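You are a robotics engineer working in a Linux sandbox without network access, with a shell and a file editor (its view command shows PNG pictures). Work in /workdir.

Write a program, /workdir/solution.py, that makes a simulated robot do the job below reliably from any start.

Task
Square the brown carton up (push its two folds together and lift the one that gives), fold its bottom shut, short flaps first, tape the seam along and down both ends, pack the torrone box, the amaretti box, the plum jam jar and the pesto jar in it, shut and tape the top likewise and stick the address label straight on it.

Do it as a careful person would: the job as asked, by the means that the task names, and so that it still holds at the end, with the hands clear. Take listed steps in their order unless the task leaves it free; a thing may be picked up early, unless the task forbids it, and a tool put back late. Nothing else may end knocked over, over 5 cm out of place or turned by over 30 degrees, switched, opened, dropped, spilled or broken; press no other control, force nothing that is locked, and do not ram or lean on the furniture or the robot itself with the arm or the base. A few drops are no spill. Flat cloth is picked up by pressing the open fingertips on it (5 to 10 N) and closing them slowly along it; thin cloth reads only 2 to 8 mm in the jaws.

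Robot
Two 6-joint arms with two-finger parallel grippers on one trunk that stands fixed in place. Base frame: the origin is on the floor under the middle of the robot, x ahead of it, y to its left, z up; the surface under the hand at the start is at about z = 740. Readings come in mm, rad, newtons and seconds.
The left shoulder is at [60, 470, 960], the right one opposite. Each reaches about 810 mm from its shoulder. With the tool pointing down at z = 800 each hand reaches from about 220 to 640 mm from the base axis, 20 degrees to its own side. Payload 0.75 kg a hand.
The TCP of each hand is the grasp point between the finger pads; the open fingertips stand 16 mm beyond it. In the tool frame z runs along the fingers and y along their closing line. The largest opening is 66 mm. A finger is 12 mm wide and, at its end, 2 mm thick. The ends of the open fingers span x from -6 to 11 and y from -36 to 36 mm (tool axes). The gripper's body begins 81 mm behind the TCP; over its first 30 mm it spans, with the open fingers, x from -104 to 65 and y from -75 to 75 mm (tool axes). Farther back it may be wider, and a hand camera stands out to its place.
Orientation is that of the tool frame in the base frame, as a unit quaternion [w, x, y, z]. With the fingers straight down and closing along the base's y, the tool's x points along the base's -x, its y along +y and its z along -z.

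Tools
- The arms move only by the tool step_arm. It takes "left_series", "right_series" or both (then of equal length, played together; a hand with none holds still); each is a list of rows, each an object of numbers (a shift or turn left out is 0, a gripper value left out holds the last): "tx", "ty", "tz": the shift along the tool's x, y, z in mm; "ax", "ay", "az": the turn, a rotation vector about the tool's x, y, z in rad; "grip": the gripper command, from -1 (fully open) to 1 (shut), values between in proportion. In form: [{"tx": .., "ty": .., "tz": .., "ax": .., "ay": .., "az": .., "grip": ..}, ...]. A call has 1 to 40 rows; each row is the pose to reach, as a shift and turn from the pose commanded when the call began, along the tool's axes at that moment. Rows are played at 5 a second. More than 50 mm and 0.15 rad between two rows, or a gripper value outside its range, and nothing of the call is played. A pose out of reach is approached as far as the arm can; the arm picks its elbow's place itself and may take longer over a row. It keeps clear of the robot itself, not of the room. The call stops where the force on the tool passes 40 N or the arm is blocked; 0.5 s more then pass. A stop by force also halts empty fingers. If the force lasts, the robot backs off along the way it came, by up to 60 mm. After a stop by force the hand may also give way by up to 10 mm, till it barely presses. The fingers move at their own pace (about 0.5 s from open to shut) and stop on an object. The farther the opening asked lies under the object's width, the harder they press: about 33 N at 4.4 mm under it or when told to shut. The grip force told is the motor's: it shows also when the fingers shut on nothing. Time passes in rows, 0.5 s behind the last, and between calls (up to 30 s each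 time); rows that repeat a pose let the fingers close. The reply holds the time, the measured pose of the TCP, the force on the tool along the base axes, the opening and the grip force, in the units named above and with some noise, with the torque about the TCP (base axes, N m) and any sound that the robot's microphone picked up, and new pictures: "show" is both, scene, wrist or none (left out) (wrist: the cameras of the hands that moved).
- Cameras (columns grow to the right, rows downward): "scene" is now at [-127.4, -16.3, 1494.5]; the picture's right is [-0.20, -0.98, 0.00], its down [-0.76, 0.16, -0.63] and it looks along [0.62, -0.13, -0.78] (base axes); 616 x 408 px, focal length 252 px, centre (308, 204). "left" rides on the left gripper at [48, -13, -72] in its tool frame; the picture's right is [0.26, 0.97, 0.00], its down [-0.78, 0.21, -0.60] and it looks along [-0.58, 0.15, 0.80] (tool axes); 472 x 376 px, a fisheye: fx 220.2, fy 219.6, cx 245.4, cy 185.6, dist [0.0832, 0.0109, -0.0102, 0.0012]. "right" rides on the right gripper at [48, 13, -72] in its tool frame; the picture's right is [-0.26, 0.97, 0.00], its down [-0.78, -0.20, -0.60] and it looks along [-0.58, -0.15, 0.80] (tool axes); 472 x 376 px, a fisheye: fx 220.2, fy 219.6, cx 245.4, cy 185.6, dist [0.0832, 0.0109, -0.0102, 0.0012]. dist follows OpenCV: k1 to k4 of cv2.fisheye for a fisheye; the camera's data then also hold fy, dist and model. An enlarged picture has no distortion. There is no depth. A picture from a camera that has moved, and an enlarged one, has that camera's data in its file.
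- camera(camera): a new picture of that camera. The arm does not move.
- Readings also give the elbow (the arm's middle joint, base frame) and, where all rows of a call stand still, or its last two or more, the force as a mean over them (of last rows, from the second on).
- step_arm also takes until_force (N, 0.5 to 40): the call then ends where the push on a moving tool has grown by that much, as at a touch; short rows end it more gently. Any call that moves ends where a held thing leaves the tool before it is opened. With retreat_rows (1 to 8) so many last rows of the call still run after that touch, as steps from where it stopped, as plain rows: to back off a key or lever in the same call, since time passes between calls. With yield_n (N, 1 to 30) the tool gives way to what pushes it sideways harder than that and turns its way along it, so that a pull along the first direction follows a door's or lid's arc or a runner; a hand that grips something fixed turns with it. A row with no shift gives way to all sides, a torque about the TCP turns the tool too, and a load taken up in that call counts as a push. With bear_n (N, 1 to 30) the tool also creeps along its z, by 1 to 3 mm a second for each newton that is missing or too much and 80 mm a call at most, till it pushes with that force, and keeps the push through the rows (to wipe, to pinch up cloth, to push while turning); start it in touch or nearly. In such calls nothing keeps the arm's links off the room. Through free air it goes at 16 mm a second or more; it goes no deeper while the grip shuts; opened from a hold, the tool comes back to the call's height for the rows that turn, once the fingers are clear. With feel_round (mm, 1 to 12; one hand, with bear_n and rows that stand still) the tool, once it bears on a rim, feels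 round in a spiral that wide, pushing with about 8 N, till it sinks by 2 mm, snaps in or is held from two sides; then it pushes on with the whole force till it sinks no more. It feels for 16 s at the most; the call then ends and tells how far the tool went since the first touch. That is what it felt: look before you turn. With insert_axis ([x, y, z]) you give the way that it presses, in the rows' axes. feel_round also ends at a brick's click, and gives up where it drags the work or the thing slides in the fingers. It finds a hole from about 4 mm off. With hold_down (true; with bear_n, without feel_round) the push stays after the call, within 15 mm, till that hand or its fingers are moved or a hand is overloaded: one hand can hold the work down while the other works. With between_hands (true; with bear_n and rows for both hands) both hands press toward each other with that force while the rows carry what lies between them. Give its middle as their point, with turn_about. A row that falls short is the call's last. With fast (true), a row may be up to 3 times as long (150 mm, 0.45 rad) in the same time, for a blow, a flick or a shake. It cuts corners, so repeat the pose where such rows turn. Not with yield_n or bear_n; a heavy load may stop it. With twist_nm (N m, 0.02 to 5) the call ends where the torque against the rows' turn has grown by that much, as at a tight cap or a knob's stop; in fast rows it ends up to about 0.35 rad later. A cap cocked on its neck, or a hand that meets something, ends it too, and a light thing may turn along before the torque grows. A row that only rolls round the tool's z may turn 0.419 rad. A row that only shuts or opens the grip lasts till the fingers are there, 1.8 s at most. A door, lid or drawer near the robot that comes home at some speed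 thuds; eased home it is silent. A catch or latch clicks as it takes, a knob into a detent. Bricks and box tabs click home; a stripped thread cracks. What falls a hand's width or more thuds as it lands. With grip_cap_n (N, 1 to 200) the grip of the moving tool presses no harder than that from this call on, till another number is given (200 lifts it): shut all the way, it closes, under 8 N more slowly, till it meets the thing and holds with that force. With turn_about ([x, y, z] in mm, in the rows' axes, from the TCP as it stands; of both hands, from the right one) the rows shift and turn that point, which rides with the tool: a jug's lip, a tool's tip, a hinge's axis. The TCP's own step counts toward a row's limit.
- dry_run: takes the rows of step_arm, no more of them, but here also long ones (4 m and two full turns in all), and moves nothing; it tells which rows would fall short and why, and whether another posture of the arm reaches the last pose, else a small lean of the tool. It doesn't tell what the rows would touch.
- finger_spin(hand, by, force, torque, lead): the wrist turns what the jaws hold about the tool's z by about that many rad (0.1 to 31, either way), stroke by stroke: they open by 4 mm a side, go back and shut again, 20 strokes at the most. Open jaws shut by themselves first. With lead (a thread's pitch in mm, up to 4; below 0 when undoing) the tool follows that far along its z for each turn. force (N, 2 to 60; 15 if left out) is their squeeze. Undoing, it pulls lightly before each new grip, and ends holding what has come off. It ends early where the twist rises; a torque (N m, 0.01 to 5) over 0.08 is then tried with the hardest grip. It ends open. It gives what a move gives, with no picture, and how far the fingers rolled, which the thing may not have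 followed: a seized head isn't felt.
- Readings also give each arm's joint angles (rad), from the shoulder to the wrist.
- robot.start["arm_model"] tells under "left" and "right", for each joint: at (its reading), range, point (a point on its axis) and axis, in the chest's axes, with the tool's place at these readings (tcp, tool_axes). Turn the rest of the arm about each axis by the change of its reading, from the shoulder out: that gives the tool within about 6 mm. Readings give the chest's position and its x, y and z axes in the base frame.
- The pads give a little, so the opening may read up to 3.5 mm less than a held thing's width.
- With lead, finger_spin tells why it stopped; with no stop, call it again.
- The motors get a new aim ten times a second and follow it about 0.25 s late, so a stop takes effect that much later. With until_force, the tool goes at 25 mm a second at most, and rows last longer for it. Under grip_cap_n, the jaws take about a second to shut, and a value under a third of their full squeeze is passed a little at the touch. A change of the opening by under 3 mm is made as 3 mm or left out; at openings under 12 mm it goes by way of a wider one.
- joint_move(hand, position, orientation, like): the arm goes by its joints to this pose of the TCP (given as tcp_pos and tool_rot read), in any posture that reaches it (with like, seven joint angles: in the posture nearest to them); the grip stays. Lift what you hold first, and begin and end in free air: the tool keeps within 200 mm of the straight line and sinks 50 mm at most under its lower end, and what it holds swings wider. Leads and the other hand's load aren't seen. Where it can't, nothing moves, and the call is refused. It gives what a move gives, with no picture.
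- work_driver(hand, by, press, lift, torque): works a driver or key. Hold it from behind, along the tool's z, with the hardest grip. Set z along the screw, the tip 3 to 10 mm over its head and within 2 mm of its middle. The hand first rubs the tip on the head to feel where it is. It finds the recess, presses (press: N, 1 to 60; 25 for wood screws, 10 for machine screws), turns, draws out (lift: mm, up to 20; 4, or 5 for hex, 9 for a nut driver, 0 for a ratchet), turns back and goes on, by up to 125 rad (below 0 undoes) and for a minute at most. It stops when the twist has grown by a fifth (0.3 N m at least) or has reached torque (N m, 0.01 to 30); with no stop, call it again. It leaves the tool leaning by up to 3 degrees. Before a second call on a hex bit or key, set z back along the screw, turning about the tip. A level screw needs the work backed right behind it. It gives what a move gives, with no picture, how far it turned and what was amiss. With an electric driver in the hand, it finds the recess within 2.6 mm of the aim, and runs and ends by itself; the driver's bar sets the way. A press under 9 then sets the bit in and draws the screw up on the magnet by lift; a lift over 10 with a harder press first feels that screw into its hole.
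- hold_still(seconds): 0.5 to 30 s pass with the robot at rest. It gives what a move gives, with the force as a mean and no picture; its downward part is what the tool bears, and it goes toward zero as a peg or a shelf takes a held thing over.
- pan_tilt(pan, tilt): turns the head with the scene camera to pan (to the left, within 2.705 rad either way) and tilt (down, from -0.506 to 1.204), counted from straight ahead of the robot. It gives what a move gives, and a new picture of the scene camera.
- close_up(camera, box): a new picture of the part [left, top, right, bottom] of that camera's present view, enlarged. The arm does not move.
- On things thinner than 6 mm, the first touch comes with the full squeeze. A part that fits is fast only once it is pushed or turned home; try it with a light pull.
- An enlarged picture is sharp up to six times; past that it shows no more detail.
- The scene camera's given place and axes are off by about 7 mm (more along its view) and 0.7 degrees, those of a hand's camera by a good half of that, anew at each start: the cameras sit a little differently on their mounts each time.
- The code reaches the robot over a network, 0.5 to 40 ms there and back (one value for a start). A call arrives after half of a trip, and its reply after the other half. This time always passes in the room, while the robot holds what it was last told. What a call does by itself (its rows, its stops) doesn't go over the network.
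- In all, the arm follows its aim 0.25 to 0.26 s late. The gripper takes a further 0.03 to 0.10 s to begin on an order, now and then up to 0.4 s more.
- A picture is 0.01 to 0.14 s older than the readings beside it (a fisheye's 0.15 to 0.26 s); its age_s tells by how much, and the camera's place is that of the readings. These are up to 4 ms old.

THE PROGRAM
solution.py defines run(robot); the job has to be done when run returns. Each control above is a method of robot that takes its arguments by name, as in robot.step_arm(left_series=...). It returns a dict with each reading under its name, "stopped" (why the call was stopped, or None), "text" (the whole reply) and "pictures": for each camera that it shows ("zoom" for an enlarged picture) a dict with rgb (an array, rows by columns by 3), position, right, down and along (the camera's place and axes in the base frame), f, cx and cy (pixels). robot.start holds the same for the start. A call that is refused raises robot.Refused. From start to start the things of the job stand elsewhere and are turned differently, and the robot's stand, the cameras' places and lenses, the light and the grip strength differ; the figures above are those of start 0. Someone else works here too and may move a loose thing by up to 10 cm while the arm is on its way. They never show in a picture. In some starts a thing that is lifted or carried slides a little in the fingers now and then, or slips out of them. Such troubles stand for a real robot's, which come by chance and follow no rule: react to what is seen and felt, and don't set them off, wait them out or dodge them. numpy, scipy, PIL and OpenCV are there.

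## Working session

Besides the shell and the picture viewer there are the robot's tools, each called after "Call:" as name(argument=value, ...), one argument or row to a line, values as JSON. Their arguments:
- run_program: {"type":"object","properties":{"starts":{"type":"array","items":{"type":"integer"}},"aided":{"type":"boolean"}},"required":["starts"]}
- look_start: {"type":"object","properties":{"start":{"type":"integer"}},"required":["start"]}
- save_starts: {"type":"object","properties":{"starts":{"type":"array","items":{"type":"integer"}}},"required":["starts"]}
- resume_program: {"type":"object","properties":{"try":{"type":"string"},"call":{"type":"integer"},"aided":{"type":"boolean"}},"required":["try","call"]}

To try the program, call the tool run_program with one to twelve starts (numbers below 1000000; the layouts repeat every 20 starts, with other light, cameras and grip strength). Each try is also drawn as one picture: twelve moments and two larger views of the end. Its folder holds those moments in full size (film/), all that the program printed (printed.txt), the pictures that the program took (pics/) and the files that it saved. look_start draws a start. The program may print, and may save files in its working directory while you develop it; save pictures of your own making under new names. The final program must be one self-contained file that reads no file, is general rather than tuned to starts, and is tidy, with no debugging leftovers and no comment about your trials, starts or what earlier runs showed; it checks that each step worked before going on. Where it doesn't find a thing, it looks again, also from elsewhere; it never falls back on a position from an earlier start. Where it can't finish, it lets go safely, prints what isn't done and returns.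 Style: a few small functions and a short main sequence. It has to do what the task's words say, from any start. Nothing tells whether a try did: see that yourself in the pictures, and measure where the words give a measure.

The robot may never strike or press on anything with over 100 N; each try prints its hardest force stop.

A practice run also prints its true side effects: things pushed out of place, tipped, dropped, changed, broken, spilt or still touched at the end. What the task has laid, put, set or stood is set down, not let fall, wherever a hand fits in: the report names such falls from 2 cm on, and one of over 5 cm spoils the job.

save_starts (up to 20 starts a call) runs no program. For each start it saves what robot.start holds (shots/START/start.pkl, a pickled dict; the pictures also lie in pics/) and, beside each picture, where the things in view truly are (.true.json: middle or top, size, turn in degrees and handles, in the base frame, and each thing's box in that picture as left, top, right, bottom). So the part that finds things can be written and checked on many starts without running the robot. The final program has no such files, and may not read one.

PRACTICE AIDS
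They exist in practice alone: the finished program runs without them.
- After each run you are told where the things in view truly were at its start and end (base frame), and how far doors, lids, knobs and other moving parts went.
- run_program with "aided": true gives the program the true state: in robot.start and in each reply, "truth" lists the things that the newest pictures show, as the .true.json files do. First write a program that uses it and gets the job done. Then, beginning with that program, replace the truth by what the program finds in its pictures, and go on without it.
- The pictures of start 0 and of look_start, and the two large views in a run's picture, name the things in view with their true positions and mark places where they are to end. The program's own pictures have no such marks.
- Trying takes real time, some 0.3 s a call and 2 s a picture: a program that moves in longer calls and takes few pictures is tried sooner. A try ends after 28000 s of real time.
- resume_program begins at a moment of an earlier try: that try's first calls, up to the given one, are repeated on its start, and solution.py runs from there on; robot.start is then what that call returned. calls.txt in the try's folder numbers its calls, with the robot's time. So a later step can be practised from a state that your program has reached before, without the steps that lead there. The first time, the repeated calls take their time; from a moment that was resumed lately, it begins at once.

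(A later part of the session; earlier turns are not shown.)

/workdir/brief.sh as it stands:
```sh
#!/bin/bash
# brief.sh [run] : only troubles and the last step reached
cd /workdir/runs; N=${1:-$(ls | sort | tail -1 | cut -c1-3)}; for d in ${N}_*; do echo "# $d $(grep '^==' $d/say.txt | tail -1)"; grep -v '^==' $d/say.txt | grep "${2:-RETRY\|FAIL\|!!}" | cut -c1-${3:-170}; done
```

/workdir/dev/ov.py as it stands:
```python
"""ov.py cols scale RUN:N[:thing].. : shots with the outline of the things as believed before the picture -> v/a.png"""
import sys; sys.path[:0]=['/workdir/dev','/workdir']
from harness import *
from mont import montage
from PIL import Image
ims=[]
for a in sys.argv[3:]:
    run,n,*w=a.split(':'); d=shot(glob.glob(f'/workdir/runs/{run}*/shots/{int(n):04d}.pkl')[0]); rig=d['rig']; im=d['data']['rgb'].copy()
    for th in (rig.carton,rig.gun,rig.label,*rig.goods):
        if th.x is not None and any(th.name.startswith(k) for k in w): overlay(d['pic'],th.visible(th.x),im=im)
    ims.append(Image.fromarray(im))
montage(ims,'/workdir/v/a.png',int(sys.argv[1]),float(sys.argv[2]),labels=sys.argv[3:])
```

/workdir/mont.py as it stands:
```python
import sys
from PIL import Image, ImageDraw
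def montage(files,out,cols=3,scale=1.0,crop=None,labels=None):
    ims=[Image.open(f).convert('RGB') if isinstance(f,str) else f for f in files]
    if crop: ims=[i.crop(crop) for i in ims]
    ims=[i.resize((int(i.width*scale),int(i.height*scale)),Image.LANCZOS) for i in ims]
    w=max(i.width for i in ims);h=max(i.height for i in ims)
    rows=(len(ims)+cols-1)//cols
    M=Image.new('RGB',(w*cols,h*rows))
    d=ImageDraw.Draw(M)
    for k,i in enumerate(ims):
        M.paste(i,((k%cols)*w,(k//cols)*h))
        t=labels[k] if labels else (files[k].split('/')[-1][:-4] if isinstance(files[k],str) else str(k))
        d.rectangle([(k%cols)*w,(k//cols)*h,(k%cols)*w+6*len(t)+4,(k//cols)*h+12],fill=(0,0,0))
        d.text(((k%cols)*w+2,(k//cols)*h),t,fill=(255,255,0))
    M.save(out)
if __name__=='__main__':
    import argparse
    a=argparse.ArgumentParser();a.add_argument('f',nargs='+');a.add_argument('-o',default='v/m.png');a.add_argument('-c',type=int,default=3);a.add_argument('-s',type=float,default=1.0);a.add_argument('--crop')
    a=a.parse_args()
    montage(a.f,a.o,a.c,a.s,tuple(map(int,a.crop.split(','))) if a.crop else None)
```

Call:
run_program(
  starts=[0,1,3,4,5,7,10,13],
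  aided=true,
)

```text
start 0: the program ran to its end; ended at 889 s after 658 calls; force stops 0; side effects: none; picture: runs/087_start0/film.png
truly, at the start (base frame, mm): brown carton middle [357.0, -122.0, 742.0], turned -78.0 degrees; torrone box middle [370.0, 230.0, 755.0], turned 90.0 degrees; brown carton inside top [309.0, -133.0, 823.0], turned -78.0 degrees; amaretti box middle [451.0, 140.0, 758.0], turned 88.0 degrees; plum jam jar middle [285.0, 119.0, 770.0], turned -88.0 degrees; pesto jar middle [268.0, 240.0, 770.0], turned -101.0 degrees; address label middle [580.0, 196.0, 815.0], turned -70.0 degrees; brown carton left wall middle [350.0, -88.0, 748.0], turned to 2.0 degrees (shut 90.0, open 0.0); brown carton left bottom flap middle [260.0, -107.0, 748.0], turned to 0.0 degrees (shut 90.0, open 0.0); brown carton left top flap middle [440.0, -68.0, 748.0], turned to 0.0 degrees (shut 90.0, open 0.0); brown carton front bottom flap middle [263.0, -143.0, 742.0], turned to 0.0 degrees (shut 90.0, open 0.0); brown carton front top flap middle [451.0, -101.0, 742.0], turned to 0.0 degrees (shut 90.0, open 0.0); brown carton back wall middle [392.0, -278.0, 751.0], turned to 178.0 degrees (shut 90.0, open 0.0); brown carton back bottom flap middle [297.0, -299.0, 751.0], turned to 0.0 degrees (shut 90.0, open 0.0); brown carton back top flap middle [486.0, -258.0, 751.0], turned to 0.0 degrees (shut 90.0, open 0.0); label feeder middle [604.0, 205.0, 777.0], turned -70.0 degrees
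truly, at the end (base frame, mm): brown carton middle [419.0, 18.0, 797.0], turned -85.0 degrees; torrone box middle [343.0, -46.0, 762.0], turned -175.0 degrees; brown carton inside top [338.0, 11.0, 748.0], turned -85.0 degrees; amaretti box middle [327.0, 89.0, 765.0], turned -171.0 degrees; plum jam jar middle [378.0, 21.0, 774.0], turned -83.0 degrees; pesto jar middle [363.0, 458.0, 770.0], turned -101.0 degrees; address label middle [580.0, 196.0, 815.0], turned -70.0 degrees; red tape gun middle [528.0, -537.0, 769.0], turned 15.0 degrees; brown carton left top flap middle [323.0, 161.0, 866.0], turned to -65.7 degrees (shut 90.0, open 0.0); brown carton right top flap middle [353.0, -146.0, 866.0], turned to -66.3 degrees (shut 90.0, open 0.0); label feeder middle [604.0, 205.0, 777.0], turned -70.0 degrees; brown carton left wall middle [328.0, 124.0, 797.0], turned to 87.6 degrees (shut 90.0, open 0.0); brown carton right wall middle [348.0, -109.0, 797.0], turned to 87.6 degrees (shut 90.0, open 0.0)
truly, parts that move: brown carton left wall turns from 90 (shut) to 0 (open) degrees: 2 at the start, 2 to 135 on the way, 87.6 at the end; brown carton left bottom flap turns from 90 (shut) to 0 (open) degrees: 0 at the start, 0 to 162.8 on the way, 90 at the end; brown carton left top flap turns from 90 (shut) to 0 (open) degrees: 0 at the start, -110 to 0 on the way, -65.7 at the end; brown carton front bottom flap turns from 90 (shut) to 0 (open) degrees: 0 at the start, 0 to 90.5 on the way, 90.3 at the end; brown carton front top flap turns from 90 (shut) to 0 (open) degrees: 0 at the start, -107.8 to 1 on the way, -63.8 at the end; brown carton back wall turns from 90 (shut) to 0 (open) degrees: 178 at the start, 45 to 178 on the way, 92.4 at the end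; brown carton back bottom flap turns from 90 (shut) to 0 (open) degrees: 0 at the start, 0 to 90.5 on the way, 90.3 at the end; brown carton back top flap turns from 90 (shut) to 0 (open) degrees: 0 at the start, -103.6 to 3.2 on the way, -61.5 at the end

start 1: the program ran to its end; ended at 971 s after 726 calls; force stops 0; side effects: none; picture: runs/087_start1/film.png
truly, at the start (base frame, mm): brown carton middle [468.0, -93.0, 742.0], turned -92.0 degrees; torrone box middle [485.0, 149.0, 755.0], turned 35.0 degrees; brown carton inside top [419.0, -91.0, 823.0], turned -92.0 degrees; amaretti box middle [477.0, 274.0, 758.0], turned -5.0 degrees; plum jam jar middle [339.0, 110.0, 770.0], turned -73.0 degrees; pesto jar middle [298.0, 189.0, 770.0], turned -90.0 degrees; address label middle [620.0, 188.0, 815.0], turned -74.0 degrees; brown carton left bottom flap middle [377.0, -54.0, 748.0], turned to 0.0 degrees (shut 90.0, open 0.0); brown carton front bottom flap middle [372.0, -89.0, 742.0], turned to 0.0 degrees (shut 90.0, open 0.0); brown carton back bottom flap middle [365.0, -248.0, 751.0], turned to 0.0 degrees (shut 90.0, open 0.0); brown carton left wall middle [470.0, -58.0, 748.0], turned to 2.0 degrees (shut 90.0, open 0.0); label feeder middle [645.0, 195.0, 777.0], turned -74.0 degrees; brown carton back wall middle [461.0, -253.0, 751.0], turned to 178.0 degrees (shut 90.0, open 0.0); brown carton left top flap middle [562.0, -62.0, 748.0], turned to 0.0 degrees (shut 90.0, open 0.0); brown carton front top flap middle [565.0, -97.0, 742.0], turned to 0.0 degrees (shut 90.0, open 0.0); brown carton back top flap middle [558.0, -257.0, 751.0], turned to 0.0 degrees (shut 90.0, open 0.0)
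truly, at the end (base frame, mm): brown carton middle [441.0, 31.0, 797.0], turned -85.0 degrees; torrone box middle [361.0, -35.0, 762.0], turned -175.0 degrees; amaretti box middle [354.0, 99.0, 765.0], turned 7.0 degrees; plum jam jar middle [402.0, 31.0, 774.0], turned -68.0 degrees; pesto jar middle [323.0, 24.0, 774.0], turned -85.0 degrees; address label middle [620.0, 188.0, 815.0], turned -74.0 degrees; red tape gun middle [492.0, -560.0, 769.0], turned 16.0 degrees; brown carton left wall middle [349.0, 136.0, 797.0], turned to 87.6 degrees (shut 90.0, open 0.0); brown carton left top flap middle [354.0, 96.0, 851.0], turned to 87.4 degrees (shut 90.0, open 0.0); brown carton right wall middle [371.0, -97.0, 797.0], turned to 87.6 degrees (shut 90.0, open 0.0)
truly, parts that move: brown carton left bottom flap turns from 90 (shut) to 0 (open) degrees: 0 at the start, 0 to 158.6 on the way, 89.9 at the end; brown carton front bottom flap turns from 90 (shut) to 0 (open) degrees: 0 at the start, 0 to 90.4 on the way, 90.1 at the end; brown carton back bottom flap turns from 90 (shut) to 0 (open) degrees: 0 at the start, 0 to 90.6 on the way, 90.1 at the end; brown carton left wall turns from 90 (shut) to 0 (open) degrees: 2 at the start, 2 to 135 on the way, 87.6 at the end; brown carton back wall turns from 90 (shut) to 0 (open) degrees: 178 at the start, 45 to 178 on the way, 92.4 at the end; brown carton left top flap turns from 90 (shut) to 0 (open) degrees: 0 at the start, -110.6 to 143.8 on the way, 87.4 at the end; brown carton front top flap turns from 90 (shut) to 0 (open) degrees: 0 at the start, -104.9 to 0.9 on the way, -62.5 at the end; brown carton back top flap turns from 90 (shut) to 0 (open) degrees: 0 at the start, -107.9 to 1.6 on the way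, -64.2 at the end

start 3: the program ran to its end; ended at 1336 s after 973 calls; force stops 0; side effects: none; picture: runs/087_start3/film.png
truly, at the start (base frame, mm): brown carton middle [383.0, -190.0, 742.0], turned -107.0 degrees; torrone box middle [313.0, 33.0, 755.0], turned 51.0 degrees; brown carton inside top [336.0, -176.0, 823.0], turned -107.0 degrees; amaretti box middle [447.0, 56.0, 758.0], turned -80.0 degrees; plum jam jar middle [270.0, 156.0, 770.0], turned 31.0 degrees; pesto jar middle [434.0, 205.0, 770.0], turned 59.0 degrees; address label middle [558.0, 45.0, 815.0], turned -97.0 degrees; brown carton left bottom flap middle [305.0, -130.0, 748.0], turned to 0.0 degrees (shut 90.0, open 0.0); brown carton left wall middle [393.0, -156.0, 748.0], turned to 2.0 degrees (shut 90.0, open 0.0); brown carton front bottom flap middle [291.0, -162.0, 742.0], turned to 0.0 degrees (shut 90.0, open 0.0); brown carton left top flap middle [482.0, -183.0, 748.0], turned to 0.0 degrees (shut 90.0, open 0.0); brown carton front top flap middle [475.0, -218.0, 742.0], turned to 0.0 degrees (shut 90.0, open 0.0); brown carton back bottom flap middle [244.0, -315.0, 751.0], turned to 0.0 degrees (shut 90.0, open 0.0); brown carton back wall middle [337.0, -343.0, 751.0], turned to 178.0 degrees (shut 90.0, open 0.0); label feeder middle [584.0, 42.0, 777.0], turned -97.0 degrees; brown carton back top flap middle [429.0, -371.0, 751.0], turned to 0.0 degrees (shut 90.0, open 0.0)
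truly, at the end (base frame, mm): brown carton middle [406.0, -148.0, 797.0], turned -56.0 degrees; pesto jar middle [305.0, -209.0, 773.0], turned 94.0 degrees; address label middle [373.0, -173.0, 855.0], turned -147.0 degrees; brown carton right top flap middle [381.0, -260.0, 847.0], turned to 92.5 degrees (shut 90.0, open 0.0); red tape gun middle [448.0, -547.0, 769.0], turned -3.0 degrees; brown carton right wall middle [404.0, -293.0, 797.0], turned to 87.6 degrees (shut 90.0, open 0.0); brown carton back top flap middle [307.0, -221.0, 853.0], turned to 90.2 degrees (shut 90.0, open 0.0); brown carton back wall middle [273.0, -243.0, 797.0], turned to 92.4 degrees (shut 90.0, open 0.0); brown carton front top flap middle [372.0, -170.0, 853.0], turned to 90.3 degrees (shut 90.0, open 0.0); brown carton left top flap middle [299.0, -131.0, 849.0], turned to 90.0 degrees (shut 90.0, open 0.0)
truly, parts that move: brown carton left bottom flap turns from 90 (shut) to 0 (open) degrees: 0 at the start, 0 to 166.1 on the way, 89.7 at the end; brown carton left wall turns from 90 (shut) to 0 (open) degrees: 2 at the start, 2 to 135 on the way, 87.6 at the end; brown carton front bottom flap turns from 90 (shut) to 0 (open) degrees: 0 at the start, 0 to 90.6 on the way, 90 at the end; brown carton left top flap turns from 90 (shut) to 0 (open) degrees: 0 at the start, -110.6 to 143.8 on the way, 90 at the end; brown carton front top flap turns from 90 (shut) to 0 (open) degrees: 0 at the start, -103 to 90.3 on the way, 90.3 at the end; brown carton back bottom flap turns from 90 (shut) to 0 (open) degrees: 0 at the start, 0 to 90.5 on the way, 90 at the end; brown carton back wall turns from 90 (shut) to 0 (open) degrees: 178 at the start, 45 to 178 on the way, 92.4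 at the end; brown carton back top flap turns from 90 (shut) to 0 (open) degrees: 0 at the start, -103.8 to 90.3 on the way, 90.2 at the end

start 4: the program ran to its end; ended at 940 s after 718 calls; force stops 0; side effects: none; picture: runs/087_start4/film.png
truly, at the start (base frame, mm): brown carton middle [345.0, -70.0, 742.0], turned -90.0 degrees; torrone box middle [310.0, 145.0, 755.0], turned -89.0 degrees; brown carton inside top [295.0, -70.0, 823.0], turned -90.0 degrees; amaretti box middle [393.0, 140.0, 758.0], turned -89.0 degrees; plum jam jar middle [227.0, 105.0, 770.0], turned -90.0 degrees; pesto jar middle [364.0, 256.0, 770.0], turned -9.0 degrees; address label middle [505.0, 140.0, 815.0], turned -90.0 degrees; brown carton left wall middle [345.0, -35.0, 748.0], turned to 2.0 degrees (shut 90.0, open 0.0); brown carton back wall middle [345.0, -230.0, 751.0], turned to 178.0 degrees (shut 90.0, open 0.0); brown carton front bottom flap middle [249.0, -70.0, 742.0], turned to 0.0 degrees (shut 90.0, open 0.0); brown carton left bottom flap middle [253.0, -35.0, 748.0], turned to 0.0 degrees (shut 90.0, open 0.0); brown carton back bottom flap middle [249.0, -230.0, 751.0], turned to 0.0 degrees (shut 90.0, open 0.0); brown carton front top flap middle [441.0, -70.0, 742.0], turned to 0.0 degrees (shut 90.0, open 0.0); brown carton left top flap middle [437.0, -35.0, 748.0], turned to 0.0 degrees (shut 90.0, open 0.0); brown carton back top flap middle [441.0, -230.0, 751.0], turned to 0.0 degrees (shut 90.0, open 0.0); label feeder middle [531.0, 140.0, 777.0], turned -90.0 degrees
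truly, at the end (base frame, mm): brown carton middle [420.0, 17.0, 797.0], turned -87.0 degrees; torrone box middle [342.0, -44.0, 762.0], turned 3.0 degrees; brown carton inside top [339.0, 13.0, 748.0], turned -87.0 degrees; amaretti box middle [336.0, 91.0, 765.0], turned 3.0 degrees; plum jam jar middle [380.0, 19.0, 774.0], turned -86.0 degrees; pesto jar middle [281.0, 459.0, 770.0], turned -9.0 degrees; address label middle [519.0, 216.0, 790.0], turned 1.0 degrees; red tape gun middle [468.0, -556.0, 769.0], turned 15.0 degrees; brown carton left top flap middle [329.0, 163.0, 866.0], turned to -66.1 degrees (shut 90.0, open 0.0); brown carton right top flap middle [348.0, -144.0, 866.0], turned to -65.6 degrees (shut 90.0, open 0.0); brown carton left wall middle [333.0, 126.0, 797.0], turned to 87.6 degrees (shut 90.0, open 0.0); brown carton right wall middle [345.0, -107.0, 797.0], turned to 87.6 degrees (shut 90.0, open 0.0); label feeder middle [531.0, 140.0, 777.0], turned -90.0 degrees
truly, parts that move: brown carton left wall turns from 90 (shut) to 0 (open) degrees: 2 at the start, 2 to 135 on the way, 87.6 at the end; brown carton back wall turns from 90 (shut) to 0 (open) degrees: 178 at the start, 45 to 178 on the way, 92.4 at the end; brown carton front bottom flap turns from 90 (shut) to 0 (open) degrees: 0 at the start, 0 to 90.5 on the way, 90.3 at the end; brown carton left bottom flap turns from 90 (shut) to 0 (open) degrees: 0 at the start, 0 to 164.1 on the way, 90 at the end; brown carton back bottom flap turns from 90 (shut) to 0 (open) degrees: 0 at the start, 0 to 90.6 on the way, 90.3 at the end; brown carton front top flap turns from 90 (shut) to 0 (open) degrees: 0 at the start, -104.3 to 1 on the way, -61.7 at the end; brown carton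 left top flap turns from 90 (shut) to 0 (open) degrees: 0 at the start, -110.6 to 0 on the way, -66.1 at the end; brown carton back top flap turns from 90 (shut) to 0 (open) degrees: 0 at the start, -103.9 to 3.7 on the way, -61.7 at the end

start 5: the program ran to its end; ended at 756 s after 589 calls; force stops 0; side effects: none; picture: runs/087_start5/film.png
truly, at the start (base frame, mm): brown carton middle [360.0, -98.0, 742.0], turned -73.0 degrees; torrone box middle [411.0, 310.0, 755.0], turned -157.0 degrees; brown carton inside top [312.0, -112.0, 823.0], turned -73.0 degrees; amaretti box middle [520.0, 127.0, 758.0], turned -88.0 degrees; plum jam jar middle [419.0, 104.0, 770.0], turned 80.0 degrees; pesto jar middle [322.0, 118.0, 770.0], turned 150.0 degrees; address label middle [607.0, 115.0, 815.0], turned -98.0 degrees; brown carton left bottom flap middle [261.0, -91.0, 748.0], turned to 0.0 degrees (shut 90.0, open 0.0); brown carton front bottom flap middle [267.0, -126.0, 742.0], turned to 0.0 degrees (shut 90.0, open 0.0); brown carton left wall middle [350.0, -64.0, 748.0], turned to 2.0 degrees (shut 90.0, open 0.0); brown carton left top flap middle [438.0, -38.0, 748.0], turned to 0.0 degrees (shut 90.0, open 0.0); brown carton back bottom flap middle [313.0, -279.0, 751.0], turned to 0.0 degrees (shut 90.0, open 0.0); brown carton back wall middle [405.0, -251.0, 751.0], turned to 178.0 degrees (shut 90.0, open 0.0); label feeder middle [632.0, 112.0, 777.0], turned -98.0 degrees; brown carton front top flap middle [452.0, -71.0, 742.0], turned to 0.0 degrees (shut 90.0, open 0.0); brown carton back top flap middle [498.0, -224.0, 751.0], turned to 0.0 degrees (shut 90.0, open 0.0)
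truly, at the end (base frame, mm): brown carton middle [399.0, 17.0, 873.0], turned -63.0 degrees; torrone box middle [588.0, 459.0, 755.0], turned -180.0 degrees; brown carton inside top [359.0, -4.0, 789.0], turned -63.0 degrees; amaretti box middle [464.0, 459.0, 758.0], turned 89.0 degrees; plum jam jar middle [285.0, 459.0, 770.0], turned 79.0 degrees; pesto jar middle [372.0, 458.0, 770.0], turned 152.0 degrees; address label middle [607.0, 115.0, 815.0], turned -98.0 degrees; red tape gun middle [527.0, -558.0, 769.0], turned 16.0 degrees; brown carton right top flap middle [346.0, -139.0, 911.0], turned to 1.5 degrees (shut 90.0, open 0.0); brown carton right wall middle [389.0, -119.0, 831.0], turned to 90.1 degrees (shut 90.0, open 0.0)
truly, parts that move: brown carton left bottom flap turns from 90 (shut) to 0 (open) degrees: 0 at the start, 0 to 164.8 on the way, 96.5 at the end; brown carton front bottom flap turns from 90 (shut) to 0 (open) degrees: 0 at the start, 0 to 90.5 on the way, 52.4 at the end; brown carton left wall turns from 90 (shut) to 0 (open) degrees: 2 at the start, 2 to 135 on the way, 90.1 at the end; brown carton left top flap turns from 90 (shut) to 0 (open) degrees: 0 at the start, 0 to 0 on the way, 0 at the end; brown carton back bottom flap turns from 90 (shut) to 0 (open) degrees: 0 at the start, 0 to 90.7 on the way, 59.4 at the end; brown carton back wall turns from 90 (shut) to 0 (open) degrees: 178 at the start, 45 to 178 on the way, 89.9 at the end; brown carton front top flap turns from 90 (shut) to 0 (open) degrees: 0 at the start, -1.5 to 2 on the way, -0.1 at the end; brown carton back top flap turns from 90 (shut) to 0 (open) degrees: 0 at the start, 0 to 6.2 on the way, 1.3 at the end

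start 7: the program ran to its end; ended at 898 s after 699 calls; force stops 1, the hardest at 40 N; side effects: none; picture: runs/087_start7/film.png
truly, at the start (base frame, mm): brown carton middle [445.0, -120.0, 742.0], turned -90.0 degrees; torrone box middle [485.0, 195.0, 755.0], turned 174.0 degrees; brown carton inside top [395.0, -120.0, 823.0], turned -90.0 degrees; amaretti box middle [493.0, 90.0, 758.0], turned -89.0 degrees; plum jam jar middle [405.0, 52.0, 770.0], turned 145.0 degrees; pesto jar middle [337.0, 182.0, 770.0], turned -23.0 degrees; address label middle [605.0, 90.0, 815.0], turned -90.0 degrees; brown carton left bottom flap middle [353.0, -85.0, 748.0], turned to 0.0 degrees (shut 90.0, open 0.0); brown carton left wall middle [445.0, -85.0, 748.0], turned to 2.0 degrees (shut 90.0, open 0.0); brown carton front bottom flap middle [349.0, -120.0, 742.0], turned to 0.0 degrees (shut 90.0, open 0.0); label feeder middle [631.0, 90.0, 777.0], turned -90.0 degrees; brown carton back bottom flap middle [349.0, -280.0, 751.0], turned to 0.0 degrees (shut 90.0, open 0.0); brown carton left top flap middle [537.0, -85.0, 748.0], turned to 0.0 degrees (shut 90.0, open 0.0); brown carton front top flap middle [541.0, -120.0, 742.0], turned to 0.0 degrees (shut 90.0, open 0.0); brown carton back wall middle [445.0, -280.0, 751.0], turned to 178.0 degrees (shut 90.0, open 0.0)
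truly, at the end (base frame, mm): brown carton middle [463.0, -26.0, 797.0], turned -69.0 degrees; torrone box middle [400.0, -104.0, 762.0], turned -160.0 degrees; brown carton inside top [387.0, -56.0, 748.0], turned -69.0 degrees; amaretti box middle [362.0, 19.0, 765.0], turned 20.0 degrees; plum jam jar middle [419.0, -34.0, 774.0], turned 161.0 degrees; pesto jar middle [322.0, 444.0, 770.0], turned -24.0 degrees; address label middle [605.0, 90.0, 815.0], turned -90.0 degrees; brown carton right top flap middle [445.0, -201.0, 867.0], turned to -64.3 degrees (shut 90.0, open 0.0); red tape gun middle [529.0, -554.0, 769.0], turned 15.0 degrees; brown carton right wall middle [430.0, -168.0, 797.0], turned to 87.6 degrees (shut 90.0, open 0.0); brown carton back top flap middle [279.0, -104.0, 871.0], turned to -64.3 degrees (shut 90.0, open 0.0); brown carton left top flap middle [330.0, 87.0, 845.0], turned to -95.9 degrees (shut 90.0, open 0.0); brown carton right bottom flap middle [414.0, -130.0, 746.0], turned to 89.9 degrees (shut 90.0, open 0.0)
truly, parts that move: brown carton left bottom flap turns from 90 (shut) to 0 (open) degrees: 0 at the start, 0 to 161.1 on the way, 89.9 at the end; brown carton left wall turns from 90 (shut) to 0 (open) degrees: 2 at the start, 2 to 135 on the way, 87.6 at the end; brown carton front bottom flap turns from 90 (shut) to 0 (open) degrees: 0 at the start, 0 to 90.5 on the way, 90.2 at the end; brown carton back bottom flap turns from 90 (shut) to 0 (open) degrees: 0 at the start, 0 to 90.6 on the way, 90.2 at the end; brown carton left top flap turns from 90 (shut) to 0 (open) degrees: 0 at the start, -165.6 to 0 on the way, -95.9 at the end; brown carton front top flap turns from 90 (shut) to 0 (open) degrees: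 0 at the start, -97.3 to 2.9 on the way, -57.8 at the end; brown carton back wall turns from 90 (shut) to 0 (open) degrees: 178 at the start, 45 to 178 on the way, 92.4 at the end; brown carton back top flap turns from 90 (shut) to 0 (open) degrees: 0 at the start, -108.5 to 5.8 on the way, -64.3 at the end

start 10: the program ran to its end; ended at 1248 s after 929 calls; force stops 0; side effects: none; picture: runs/087_start10/film.png
truly, at the start (base frame, mm): brown carton middle [345.0, -155.0, 742.0], turned -71.0 degrees; torrone box middle [410.0, 77.0, 755.0], turned -87.0 degrees; brown carton inside top [298.0, -171.0, 823.0], turned -71.0 degrees; amaretti box middle [430.0, 256.0, 758.0], turned 142.0 degrees; plum jam jar middle [287.0, 43.0, 770.0], turned -85.0 degrees; pesto jar middle [267.0, 129.0, 770.0], turned -108.0 degrees; address label middle [580.0, 117.0, 815.0], turned -76.0 degrees; brown carton left wall middle [334.0, -122.0, 748.0], turned to 2.0 degrees (shut 90.0, open 0.0); brown carton back wall middle [396.0, -306.0, 751.0], turned to 178.0 degrees (shut 90.0, open 0.0); brown carton front bottom flap middle [253.0, -185.0, 742.0], turned to 0.0 degrees (shut 90.0, open 0.0); brown carton left bottom flap middle [246.0, -151.0, 748.0], turned to 0.0 degrees (shut 90.0, open 0.0); brown carton front top flap middle [436.0, -124.0, 742.0], turned to 0.0 degrees (shut 90.0, open 0.0); brown carton back bottom flap middle [304.0, -337.0, 751.0], turned to 0.0 degrees (shut 90.0, open 0.0); brown carton left top flap middle [421.0, -92.0, 748.0], turned to 0.0 degrees (shut 90.0, open 0.0); brown carton back top flap middle [487.0, -276.0, 751.0], turned to 0.0 degrees (shut 90.0, open 0.0); label feeder middle [606.0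, 123.0, 777.0], turned -76.0 degrees
truly, at the end (base frame, mm): brown carton middle [404.0, -159.0, 797.0], turned -59.0 degrees; pesto jar middle [303.0, -215.0, 773.0], turned -82.0 degrees; address label middle [370.0, -180.0, 855.0], turned -149.0 degrees; brown carton right top flap middle [375.0, -271.0, 839.0], turned to 105.0 degrees (shut 90.0, open 0.0); red tape gun middle [458.0, -511.0, 769.0], turned 15.0 degrees; brown carton right wall middle [396.0, -304.0, 797.0], turned to 87.6 degrees (shut 90.0, open 0.0); brown carton back top flap middle [302.0, -228.0, 853.0], turned to 90.2 degrees (shut 90.0, open 0.0); brown carton front top flap middle [370.0, -180.0, 853.0], turned to 90.3 degrees (shut 90.0, open 0.0); brown carton back wall middle [267.0, -249.0, 797.0], turned to 92.4 degrees (shut 90.0, open 0.0); brown carton left top flap middle [298.0, -138.0, 849.0], turned to 90.0 degrees (shut 90.0, open 0.0)
truly, parts that move: brown carton left wall turns from 90 (shut) to 0 (open) degrees: 2 at the start, 2 to 135 on the way, 87.6 at the end; brown carton back wall turns from 90 (shut) to 0 (open) degrees: 178 at the start, 45 to 178 on the way, 92.4 at the end; brown carton front bottom flap turns from 90 (shut) to 0 (open) degrees: 0 at the start, 0 to 90.5 on the way, 90 at the end; brown carton left bottom flap turns from 90 (shut) to 0 (open) degrees: 0 at the start, 0 to 160.3 on the way, 89.7 at the end; brown carton front top flap turns from 90 (shut) to 0 (open) degrees: 0 at the start, -105.1 to 90.4 on the way, 90.3 at the end; brown carton back bottom flap turns from 90 (shut) to 0 (open) degrees: 0 at the start, 0 to 90.6 on the way, 90 at the end; brown carton left top flap turns from 90 (shut) to 0 (open) degrees: 0 at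 the start, -108.5 to 143.6 on the way, 90 at the end; brown carton back top flap turns from 90 (shut) to 0 (open) degrees: 0 at the start, -103.7 to 90.7 on the way, 90.2 at the end

start 13: the program ran to its end; ended at 1005 s after 767 calls; force stops 0; side effects: none; picture: runs/087_start13/film.png
truly, at the start (base frame, mm): brown carton middle [339.0, -158.0, 742.0], turned -62.0 degrees; torrone box middle [405.0, 184.0, 755.0], turned 159.0 degrees; brown carton inside top [295.0, -181.0, 823.0], turned -62.0 degrees; amaretti box middle [462.0, 63.0, 758.0], turned -50.0 degrees; plum jam jar middle [272.0, 34.0, 770.0], turned -87.0 degrees; pesto jar middle [263.0, 126.0, 770.0], turned -68.0 degrees; address label middle [577.0, 69.0, 815.0], turned -84.0 degrees; brown carton back wall middle [414.0, -299.0, 751.0], turned to 178.0 degrees (shut 90.0, open 0.0); brown carton back bottom flap middle [329.0, -344.0, 751.0], turned to 0.0 degrees (shut 90.0, open 0.0); brown carton back top flap middle [499.0, -254.0, 751.0], turned to 0.0 degrees (shut 90.0, open 0.0); brown carton left wall middle [322.0, -127.0, 748.0], turned to 2.0 degrees (shut 90.0, open 0.0); brown carton front bottom flap middle [254.0, -203.0, 742.0], turned to 0.0 degrees (shut 90.0, open 0.0); brown carton front top flap middle [424.0, -113.0, 742.0], turned to 0.0 degrees (shut 90.0, open 0.0); brown carton left bottom flap middle [241.0, -171.0, 748.0], turned to 0.0 degrees (shut 90.0, open 0.0); brown carton left top flap middle [404.0, -83.0, 748.0], turned to 0.0 degrees (shut 90.0, open 0.0); red tape gun middle [414.0, -512.0, 769.0], turned 29.0 degrees
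truly, at the end (base frame, mm): brown carton middle [416.0, 17.0, 797.0], turned -86.0 degrees; torrone box middle [338.0, -44.0, 762.0], turned -177.0 degrees; brown carton inside top [334.0, 12.0, 748.0], turned -86.0 degrees; amaretti box middle [334.0, 88.0, 765.0], turned 0.0 degrees; plum jam jar middle [377.0, 22.0, 774.0], turned -77.0 degrees; pesto jar middle [310.0, 445.0, 770.0], turned -63.0 degrees; address label middle [577.0, 69.0, 815.0], turned -84.0 degrees; red tape gun middle [460.0, -592.0, 769.0], turned 15.0 degrees; brown carton left top flap middle [323.0, 162.0, 866.0], turned to -64.9 degrees (shut 90.0, open 0.0); brown carton right top flap middle [346.0, -145.0, 865.0], turned to -66.3 degrees (shut 90.0, open 0.0); brown carton left wall middle [327.0, 126.0, 797.0], turned to 87.6 degrees (shut 90.0, open 0.0); brown carton right wall middle [342.0, -108.0, 797.0], turned to 87.6 degrees (shut 90.0, open 0.0)
truly, parts that move: brown carton back wall turns from 90 (shut) to 0 (open) degrees: 178 at the start, 45 to 178 on the way, 92.4 at the end; brown carton back bottom flap turns from 90 (shut) to 0 (open) degrees: 0 at the start, 0 to 90.5 on the way, 90.3 at the end; brown carton back top flap turns from 90 (shut) to 0 (open) degrees: 0 at the start, -103.5 to 2.2 on the way, -61.5 at the end; brown carton left wall turns from 90 (shut) to 0 (open) degrees: 2 at the start, 2 to 135 on the way, 87.6 at the end; brown carton front bottom flap turns from 90 (shut) to 0 (open) degrees: 0 at the start, 0 to 90.5 on the way, 90.3 at the end; brown carton front top flap turns from 90 (shut) to 0 (open) degrees: 0 at the start, -105 to 0.6 on the way, -62.2 at the end; brown carton left bottom flap turns from 90 (shut) to 0 (open) degrees: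 0 at the start, 0 to 162.4 on the way, 90 at the end; brown carton left top flap turns from 90 (shut) to 0 (open) degrees: 0 at the start, -108.7 to 0 on the way, -64.9 at the end
```

```bash
cd /workdir; ./brief.sh 087 "RETRY\|FAIL\|!!\|MISS" 165
```

```text
# 087_start0 == 14 call 595 t 799 real 819
   517 head torrone MISS 0.00 [599 433 -7]  
   519 head torrone MISS 0.05 [619 423 23]  
   520 head torrone MISS 0.04 [495 460 64]  
   523 head torrone MISS 0.18 [489 448 15]  
   524 head torrone MISS 0.21 [500 445 22]  
   RETRY 525 'the torrone box is not to be seen') pack:1661 find:1071
   RETRY 618 'the plum jam jar slipped out') pack:1666 carry:1541
   627 head plum ja MISS 0.24 [441 218 0 0]  
   628 head plum ja MISS 0.13 [430 175 0 0]  
   RETRY 633 'the plum jam jar cannot be moved out of the way') pack:1663 set_aside:1630 stand_up:1621
   RETRY 642 'the plum jam jar cannot be moved out of the way') pack:1663 set_aside:1630 stand_up:1621
   RETRY 651 'the plum jam jar cannot be moved out of the way') pack:1663 set_aside:1630 stand_up:1621
FAIL 15 Trouble('the plum jam jar cannot be moved out of the way') call 657 @insist:1946 pack:1663 set_aside:1630 stand_up:1621 move_to:1564
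# 087_start1 == 17 call 682 t 912 real 942
  !! stopped 265 stopped in row 5 (right hand): the held thing left the tool; the comma
   506 head torrone MISS 0.35 [549 459 -0]  
   508 head torrone MISS 0.35 [494 454 10]  
   509 head torrone MISS 0.13 [490 445 20]  
   RETRY 528 'a hand is held up') pack:1666 carry:1538 reach:887
   RETRY 685 'the right arm cannot reach its work') fold_long_flaps:1454 bend:1437 travel:976
   RETRY 696 'the right arm cannot reach its work') fold_long_flaps:1454 bend:1437 travel:976
   RETRY 707 'the right arm cannot reach its work') fold_long_flaps:1454 bend:1437 travel:976
   RETRY 718 'the right arm cannot reach its work') fold_long_flaps:1454 bend:1437 travel:976
FAIL 18 Trouble('the right arm cannot reach its work') call 725 @insist:1946 fold_long_flaps:1454 bend:1437 travel:976 check:26
# 087_start10 == 21 call 929 t 1248 real 1296
   RETRY 164 'the amaretti box was moved') set_aside:1639 move_to:1560 carry:1534 take:1517
   RETRY 211 'the pesto jar slipped out') set_aside:1639 move_to:1560 carry:1541
   219 head pesto j MISS 0.00 [353 -5 0 0]  
   532 head torrone MISS 0.36 [549 464 -0]  
   534 head torrone MISS 0.34 [549 467 2]  
   535 head torrone MISS 0.19 [540 465 18]  
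   543 hand torrone MISS 0.32 [529 462 -3]  
   RETRY 543 'the torrone box was moved') pack:1666 carry:1534 take:1517
   555 hand torrone MISS 0.37 [544 461 -2]  
   RETRY 555 'the torrone box was moved') pack:1666 carry:1534 take:1517
   RETRY 580 'a hand is held up') pack:1666 carry:1538 reach:887
  !! stopped 787 stopped in row 16 (right hand): the held thing left the tool; the comm
   RETRY 787 'a move was stopped (stopped in row 16 (right hand): the held thing left the tool; the comma tape_seam:1821 take_gun:1765 play:863 recover:877
# 087_start13 == 14 call 668 t 898 real 882
   193 hand pesto j MISS 0.00 [264 125 -0 0]  
   RETRY 193 'the pesto jar was moved') set_aside:1639 move_to:1560 carry:1534 take:1517
   200 head pesto j MISS 0.03 [294 145 0 0]  
   RETRY 245 'the plum jam jar slipped out') set_aside:1639 move_to:1560 carry:1541
   253 head plum ja MISS 0.04 [177 -102 0 0]  
  !! stopped 304 stopped in row 3 (right hand): the held thing left the tool; the comma
  !! stopped 306 stopped in row 12 (right hand): the held thing left the tool; the comm
   RETRY 405 'the tape gun was moved') tape_seam:1821 take_gun:1763 take:1517
   563 head torrone MISS 0.38 [581 430 -12]  
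   565 head torrone MISS 0.26 [586 433 -16]  
   566 head torrone MISS 0.00 [595 405 20]  
   569 head torrone MISS 0.35 [501 452 -2]  
   570 head torrone MISS 0.35 [500 450 -4]  
   RETRY 571 'the torrone box is not to be seen') pack:1661 find:1071
   RETRY 594 'a hand is held up') pack:1666 carry:1538 reach:887
   RETRY 691 'the plum jam jar slipped out') pack:1666 carry:1541
   700 head plum ja MISS 0.24 [447 218 0 0]  
   701 head plum ja MISS 0.13 [335 160 0 0]  
   704 head plum ja MISS 0.26 [452 213 0 0]  
   705 head plum ja MISS 0.12 [345 155 0 0]  
   711 hand plum ja MISS 0.12 [472 198 0 0]  
   713 hand plum ja MISS 0.36 [390 190 0 0]  
   RETRY 714 'the plum jam jar is not to be seen') pack:1661 find:1071
   723 head plum ja MISS 0.21 [447 218 0 0]  
   724 head plum ja MISS 0.13 [335 160 0 0]  
   727 head plum ja MISS 0.24 [452 213 0 0]  
   728 head plum ja MISS 0.13 [440 165 0 0]  
   734 hand plum ja MISS 0.13 [462 193 0 0]  
   736 hand plum ja MISS 0.16 [390 195 0 0]  
   RETRY 737 'the plum jam jar is not to be seen') pack:1661 find:1071
   746 head plum ja MISS 0.23 [447 218 0 0]  
   747 head plum ja MISS 0.10 [340 160 0 0]  
   750 head plum ja MISS 0.26 [452 213 0 0]  
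   751 head plum ja MISS 0.13 [440 165 0 0]  
   757 hand plum ja MISS 0.13 [457 193 0 0]  
   759 hand plum ja MISS 0.13 [460 195 0 0]  
   RETRY 760 'the plum jam jar is not to be seen') pack:1661 find:1071
FAIL 15 Trouble('the plum jam jar is not to be seen') call 766 @insist:1946 pack:1661 find:1071 check:26
# 087_start3 == 21 call 973 t 1336 real 1397
   RETRY 394 'the tape gun was moved') tape_seam:1821 take_gun:1763 take:1517
   RETRY 568 'a hand is held up') pack:1666 carry:1538 reach:887
   RETRY 718 'the flaps spring back') fold_short_flaps:1450 bend:1446
   RETRY 742 'the flaps spring back') fold_short_flaps:1450 bend:1446
   RETRY 766 'the flaps spring back') fold_short_flaps:1450 bend:1446
   RETRY 836 'the tape gun was moved') tape_seam:1821 take_gun:1763 take:1517
# 087_start4 == 14 call 625 t 847 real 915
   108 head pesto j MISS 0.26 [245 115 0 0]  
   RETRY 148 'the torrone box was moved') set_aside:1639 move_to:1560 carry:1534 take:1517
   RETRY 159 'the torrone box was moved') set_aside:1639 move_to:1560 carry:1534 take:1517
   RETRY 203 'the left arm cannot follow its path') set_aside:1639 move_to:1560 carry:1538 reach:885 play:857 plan:290
   RETRY 646 'the plum jam jar slipped out') pack:1666 carry:1541
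   655 head plum ja MISS 0.40 [308 496 0 0]  
   656 head plum ja MISS 0.18 [540 -85 0 0]  
   659 head plum ja MISS 0.38 [313 491 0 0]  
   660 head plum ja MISS 0.12 [345 150 0 0]  
   666 hand plum ja MISS 0.00 [223 501 0 0]  
   668 hand plum ja MISS 0.00 [210 495 0 0]  
   RETRY 669 'the plum jam jar is not to be seen') pack:1661 find:1071
   678 head plum ja MISS 0.40 [308 496 0 0]  
   679 head plum ja MISS 0.18 [540 -85 0 0]  
   687 hand plum ja MISS 0.00 [283 520 0 0]  
   RETRY 687 'the plum jam jar was moved') pack:1666 carry:1534 take:1517
   695 head plum ja MISS 0.37 [313 490 0 0]  
   697 head plum ja MISS 0.18 [253 425 0 0]  
   698 head plum ja MISS 0.17 [540 -85 0 0]  
   701 head plum ja MISS 0.01 [298 520 0 0]  
   702 head plum ja MISS 0.12 [345 150 0 0]  
   708 hand plum ja MISS 0.12 [158 540 0 0]  
   710 hand plum ja MISS 0.22 [265 140 0 0]  
   RETRY 711 'the plum jam jar is not to be seen') pack:1661 find:1071
FAIL 15 Trouble('the plum jam jar is not to be seen') call 717 @insist:1946 pack:1661 find:1071 check:26
# 087_start5 == 9 call 485 t 648 real 642
   482 head carton MISS 0.27 [308 7 4 93 0 0 0 0]  k89 fB53 lB96 l91 rB98 r91
   RETRY 488 'the hands cannot get hold of the carton') spread_long_flaps:1459 bend:1435 shift_carton:1387
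   RETRY 501 'the hands cannot get hold of the carton') spread_long_flaps:1459 bend:1435 shift_carton:1387
   522 head carton MISS 0.30 [338 -13 12 94 -22 -3 3 1]  k89 fB52 lB96 l91 r91
   524 head carton MISS 0.31 [318 -33 28 94 -22 -3 3 1]  k89 fB52 lB96 l91 r91
   525 head carton MISS 0.33 [320 -40 32 94 -22 -3 3 1]  k89 fB52 lB96 l91 r91
   528 head carton MISS 0.32 [318 -33 26 94 -22 -3 3 1]  k89 fB52 lB96 l91 r91
   529 head carton MISS 0.33 [320 -40 34 94 -22 -3 3 1]  k89 fB52 lB96 l91 r91
   RETRY 530 'the carton is not to be seen') spread_long_flaps:1459 bend:1435 shift_carton:1380 find:1071
   538 head carton MISS 0.28 [338 -13 12 94 -22 -3 3 1]  r91
   540 head carton MISS 0.28 [318 -33 30 94 -22 -3 3 1]  r91
   541 head carton MISS 0.25 [320 -40 30 94 -22 -3 3 1]  r91
   544 head carton MISS 0.26 [318 -43 32 94 -22 -3 3 1]  r91
   545 head carton MISS 0.28 [320 -40 30 94 -22 -3 3 1]  r91
   553 head carton MISS 0.28 [314 -39 31 94 -21 -6 -2 2]  r91
   555 head carton MISS 0.34 [314 -39 27 94 -21 -6 -2 2]  r91
   556 head carton MISS 0.32 [310 -40 30 94 -21 -6 -2 2]  r91
   559 head carton MISS 0.29 [314 -39 27 94 -21 -6 -2 2]  r91
   560 head carton MISS 0.31 [320 -40 30 94 -21 -6 -2 2]  r91
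   573 head carton MISS 0.29 [306 -30 26 93 -17 -8 -0 1]  k90 lB96 l90 rB98 r90
   575 head carton MISS 0.28 [306 -30 24 93 -17 -8 -0 1]  k90 lB96 l90 rB98 r90
   576 head carton MISS 0.28 [310 -30 28 93 -17 -8 -0 1]  k90 lB96 l90 rB98 r90
   579 head carton MISS 0.27 [316 -30 28 93 -17 -8 -0 1]  k90 lB96 l90 rB98 r90
   580 head carton MISS 0.32 [310 -30 24 93 -17 -8 -0 1]  k90 lB96 l90 rB98 r90
   RETRY 581 'the carton is not to be seen') spread_long_flaps:1459 bend:1435 shift_carton:1389 find:1071
FAIL 10 Trouble('the carton is not to be seen') call 588 @insist:1946 spread_long_flaps:1459 bend:1435 shift_carton:1389 find:1071 check:26
# 087_start7 == 14 call 610 t 792 real 801
   189 hand pesto j MISS 0.12 [327 212 0 0]  
   RETRY 189 'the pesto jar was moved') set_aside:1639 move_to:1560 carry:1534 take:1517
   196 head pesto j MISS 0.00 [327 182 0 0]  
   540 head torrone MISS 0.22 [554 444 0]  
   542 head torrone MISS 0.15 [499 427 28]  
   543 head torrone MISS 0.15 [500 430 26]  
   RETRY 633 'the plum jam jar slipped out') pack:1666 carry:1541
  !! stopped 646 stopped in row 4 (left hand): the force on the tool passed its limit a
   RETRY 646 'a move was stopped (stopped in row 4 (left hand): the force on the tool passed its limit at pack:1663 set_aside:1630 stand_up:1621 move_to:1560 carry:1
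   655 head plum ja MISS 0.35 [490 215 254 90]  
   RETRY 665 'the plum jam jar is not in the fingers') pack:1663 set_aside:1630 stand_up:1621 move_to:1560 carry:1534 take:1522
   674 head plum ja MISS 0.28 [388 180 196 90]  
   676 head plum ja MISS 0.19 [443 150 104 90]  
   677 head plum ja MISS 0.10 [615 -20 -2 90]  
   RETRY 691 'the plum jam jar is not in the fingers') pack:1663 set_aside:1630 stand_up:1621 move_to:1560 carry:1534 take:1522
FAIL 15 Trouble('the plum jam jar is not in the fingers') call 698 @insist:1946 pack:1663 set_aside:1630 stand_up:1621 move_to:1560 carry:1534 take:1522 check:26
```

```bash
cd /workdir; cat dev/calls.py; python3 dev/calls.py '087_start0' 604 620 l; python3 dev/calls.py '087_start10' 200 212 l;  python3 dev/calls.py '087_start13' 236 246 l
```

```text
"""calls.py RUN FROM TO [arms] : believed fingertip places, forces and widths after each call"""
import sys; sys.path.insert(0,'/workdir/dev')
from harness import *
from sol import *
run=glob.glob('/workdir/runs/'+sys.argv[1])[0]; a,b=int(sys.argv[2]),int(sys.argv[3]); which=sys.argv[4] if len(sys.argv)>4 else 'lr'
rig=load(sorted(glob.glob(run+'/shots/*.pkl'))[-1])['rig']
for n,name,kw,d in readlog(run):
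    if a<=n<=b:
        out=f"{n} {name[:6]}"
        if 'left_joint angles' in d:
            for arm in rig.arms:
                if arm.name[0] in which and (arm.name+'_series' in kw or kw.get('hand')==arm.name or name=='hold_still' or 'a' in which):
                    arm.read(d); out+=f" {arm.name[0]}{len(kw.get(arm.name+'_series',[]))}{I(arm.pose[:3,3])} F{I(d[arm.name+'_wrist_force'])} w{arm.width:.0f}"
        print(out,'STOP' if d.get('stopped') else '',d.get('sound','') or '')
604 step_a l1[581 368 805] F[9 -3 -2] w66  
605 hold_s l0[581 368 805] F[6 -1 -2] w66  
606 camera  
607 step_a l3[580 369 768] F[1 -1 3] w66  
608 step_a l1[580 368 768] F[0 1 -0] w66  
609 step_a l1[580 368 768] F[4 -1 -4] w66  
610 step_a l1[582 368 771] F[5 -2 0] w51  
611 step_a l10[581 368 940] F[1 -0 -5] w48  
612 step_a l19[371 21 892] F[-8 12 -3] w48  
613 step_a l1[373 22 892] F[8 -12 -2] w48  
614 step_a l1[371 22 890] F[9 -13 -2] w48  
615 step_a l7[371 22 781] F[2 -1 6] w48  
616 step_a l1[372 22 781] F[2 -1 10] w48  
617 step_a l1[372 21 782] F[-2 3 8] w47  
618 step_a l3[373 21 782] F[-1 1 18] w47  
619 step_a l1[372 21 782] F[-2 2 -0] w55  
620 step_a l8[371 23 907] F[0 0 -3] w55  
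200 hold_s l0[264 130 805] F[1 -1 -4] w65  
201 camera  
202 step_a l3[268 135 770] F[1 -2 2] w65  
203 step_a l1[269 136 769] F[0 -0 7] w53  
204 step_a l1[269 137 783] F[-1 1 -6] w49  
205 step_a l15[581 371 781] F[-11 2 -0] w47  
206 step_a l1[581 370 781] F[6 0 -5] w47  
207 step_a l1[582 370 783] F[12 -2 -6] w47  
208 step_a l1[580 370 777] F[3 -0 5] w47  
209 step_a l1[580 370 777] F[-8 2 5] w47  
210 step_a l1[579 370 776] F[-11 3 5] w47  
211 step_a l2[581 369 777] F[-13 4 15] w47  
212 step_a l1[580 368 764] F[-8 1 2] w55  
236 step_a l1[273 35 768] F[2 -3 -4] w64  
237 step_a l1[274 32 772] F[0 -1 -2] w50  
238 step_a l1[272 33 782] F[1 -3 -6] w47  
239 step_a l18[579 357 782] F[-12 2 -1] w47  
240 step_a l1[579 356 782] F[-10 3 -1] w47  
241 step_a l1[581 355 784] F[-5 2 -4] w47  
242 step_a l1[581 354 777] F[3 1 4] w47  
243 step_a l1[581 354 777] F[5 -1 3] w47  
244 step_a l1[581 353 777] F[12 -2 2] w47  
245 step_a l2[582 353 777] F[-12 2 10] w47  
246 step_a l1[582 353 778] F[-1 0 -0] w55  
```

```bash
cd /workdir; grep -v MISS runs/087_start5/say.txt | sed -n 1,14p | cut -c1-200; python3 dev/calls.py '087_start5' 385 450 lr | grep -v "camera\|close_\|hold_s"; ls runs/087_start5/shots | awk -F. '$1>385 && $1<470' | tr '\n' ' '
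```

```text
== 0 call 92 t 99 real 96
== 1 call 109 t 103 real 108
== 2 call 240 t 232 real 225
== 3 call 254 t 248 real 238
== 4 call 298 t 337 real 330
== 5 call 313 t 363 real 352
== 6 call 342 t 409 real 392
== 7 call 365 t 448 real 426
 * 449 after 8 C [298 -250 876 32] kB54 k88 fB53 lB100 rB102 r92 l[389 473 1024]F[2 -0 -0] r[397 -468 1026]F[6 -1 2]
== 8 call 450 t 595 real 590
== 9 call 485 t 648 real 642
   RETRY 488 'the hands cannot get hold of the carton') spread_long_flaps:1459 bend:1435 shift_carton:1387
   RETRY 501 'the hands cannot get hold of the carton') spread_long_flaps:1459 bend:1435 shift_carton:1387
  ! 518 right hand out of reach, approached as far as the arm can row 1 (row 1: the arm would meet the robot's body; short by 3.0 mm and 0.017 rad)
385 joint_ r0[577 -586 998] F[-7 1 2] w45  
386 joint_ r0[484 -586 837] F[-8 1 0] w45  
389 step_a r3[485 -586 798] F[3 0 3] w45  
392 step_a r3[486 -586 762] F[1 0 1] w45  
393 step_a r1[485 -586 762] F[4 -1 4] w22  
394 step_a r1[485 -587 762] F[3 -0 4] w22  
395 step_a r18[549 -567 885] F[-11 1 -4] w22  
396 step_a r1[549 -567 885] F[-8 2 -3] w22  
397 step_a r7[527 -574 921] F[-15 2 -6] w22  
398 step_a r40[449 -539 983] F[-6 3 -5] w22  
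399 step_a r7[565 -497 1036] F[-9 5 -6] w22  
403 step_a l1[370 -36 900] F[2 -2 -2] w66  
404 joint_ l0[412 -76 1184] F[1 -1 -2] w66  
405 joint_ l0[318 -138 1030] F[-4 12 -4] w66  
407 step_a l1[318 -134 1001] F[6 -14 2] w66  
408 step_a l1[316 -136 1004] F[-3 10 -2] w66  
409 step_a l1[317 -137 1004] F[-4 11 -3] w66  
410 step_a l9[319 -142 939] F[-1 1 13] w65  
412 step_a r4[550 -469 939] F[0 -1 -1] w22  
413 step_a r1[551 -469 940] F[-0 1 -8] w22  
414 step_a r1[551 -472 942] F[1 1 -9] w22  
415 step_a r14[536 -461 962] F[3 -4 -10] w22  
416 step_a r28[452 -325 1134] F[4 0 -2] w22  
417 step_a r1[453 -324 1137] F[1 -0 -6] w22  
421 step_a r21[389 -244 1127] F[2 0 -1] w22  
422 step_a l3[317 -138 969] F[-0 -1 -4] w66  
423 step_a l1[319 -138 974] F[1 -3 -1] w0  
424 step_a l17[371 -96 960] F[6 -9 -1] w0  
425 step_a l1[369 -96 959] F[8 -9 -1] w0  
426 step_a l1[369 -96 960] F[-7 8 -0] w0  
427 step_a l5[370 -102 938] F[2 -0 12] w0  
428 step_a r24[321 -133 1129] F[-2 -10 -1] w22  
429 step_a r27[201 41 1030] F[2 -10 -4] w22  
430 step_a r1[201 41 1031] F[-0 8 -6] w22  
431 step_a r1[201 41 1032] F[-2 12 -6] w22  
435 step_a r27[242 -19 1046] F[-2 13 -3] w22  
436 step_a r10[242 -13 1158] F[-0 1 -8] w22  
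437 step_a l7[408 27 1048] F[7 -7 -0] w0  
438 joint_ l0[392 471 1024] F[6 -1 2] w0  
439 step_a r24[529 -438 1152] F[-7 3 -9] w22  
443 step_a r40[404 -561 966] F[-8 1 -5] w22  
444 step_a r7[524 -577 945] F[-16 1 -8] w22  
445 step_a r27[495 -586 762] F[0 0 18] w22  
446 step_a r1[491 -585 753] F[1 -1 2] w45  
447 step_a r4[490 -585 826] F[0 0 -3] w45  
448 joint_ r0[397 -468 1026] F[6 -1 2] w45  
0388.pkl 0391.pkl 0401.pkl 0402.pkl 0406.pkl 0411.pkl 0419.pkl 0420.pkl 0433.pkl 0434.pkl 0441.pkl 0442.pkl 0449.pkl 0451.pkl 0457.pkl 0464.pkl 
```

```bash
cd /workdir; python3 dev/ov.py 3 0.8 087_start5:402:tape 087_start5:411:carton 087_start5:419 087_start5:420 087_start5:434 087_start5:449
```

```text
(no output)
```

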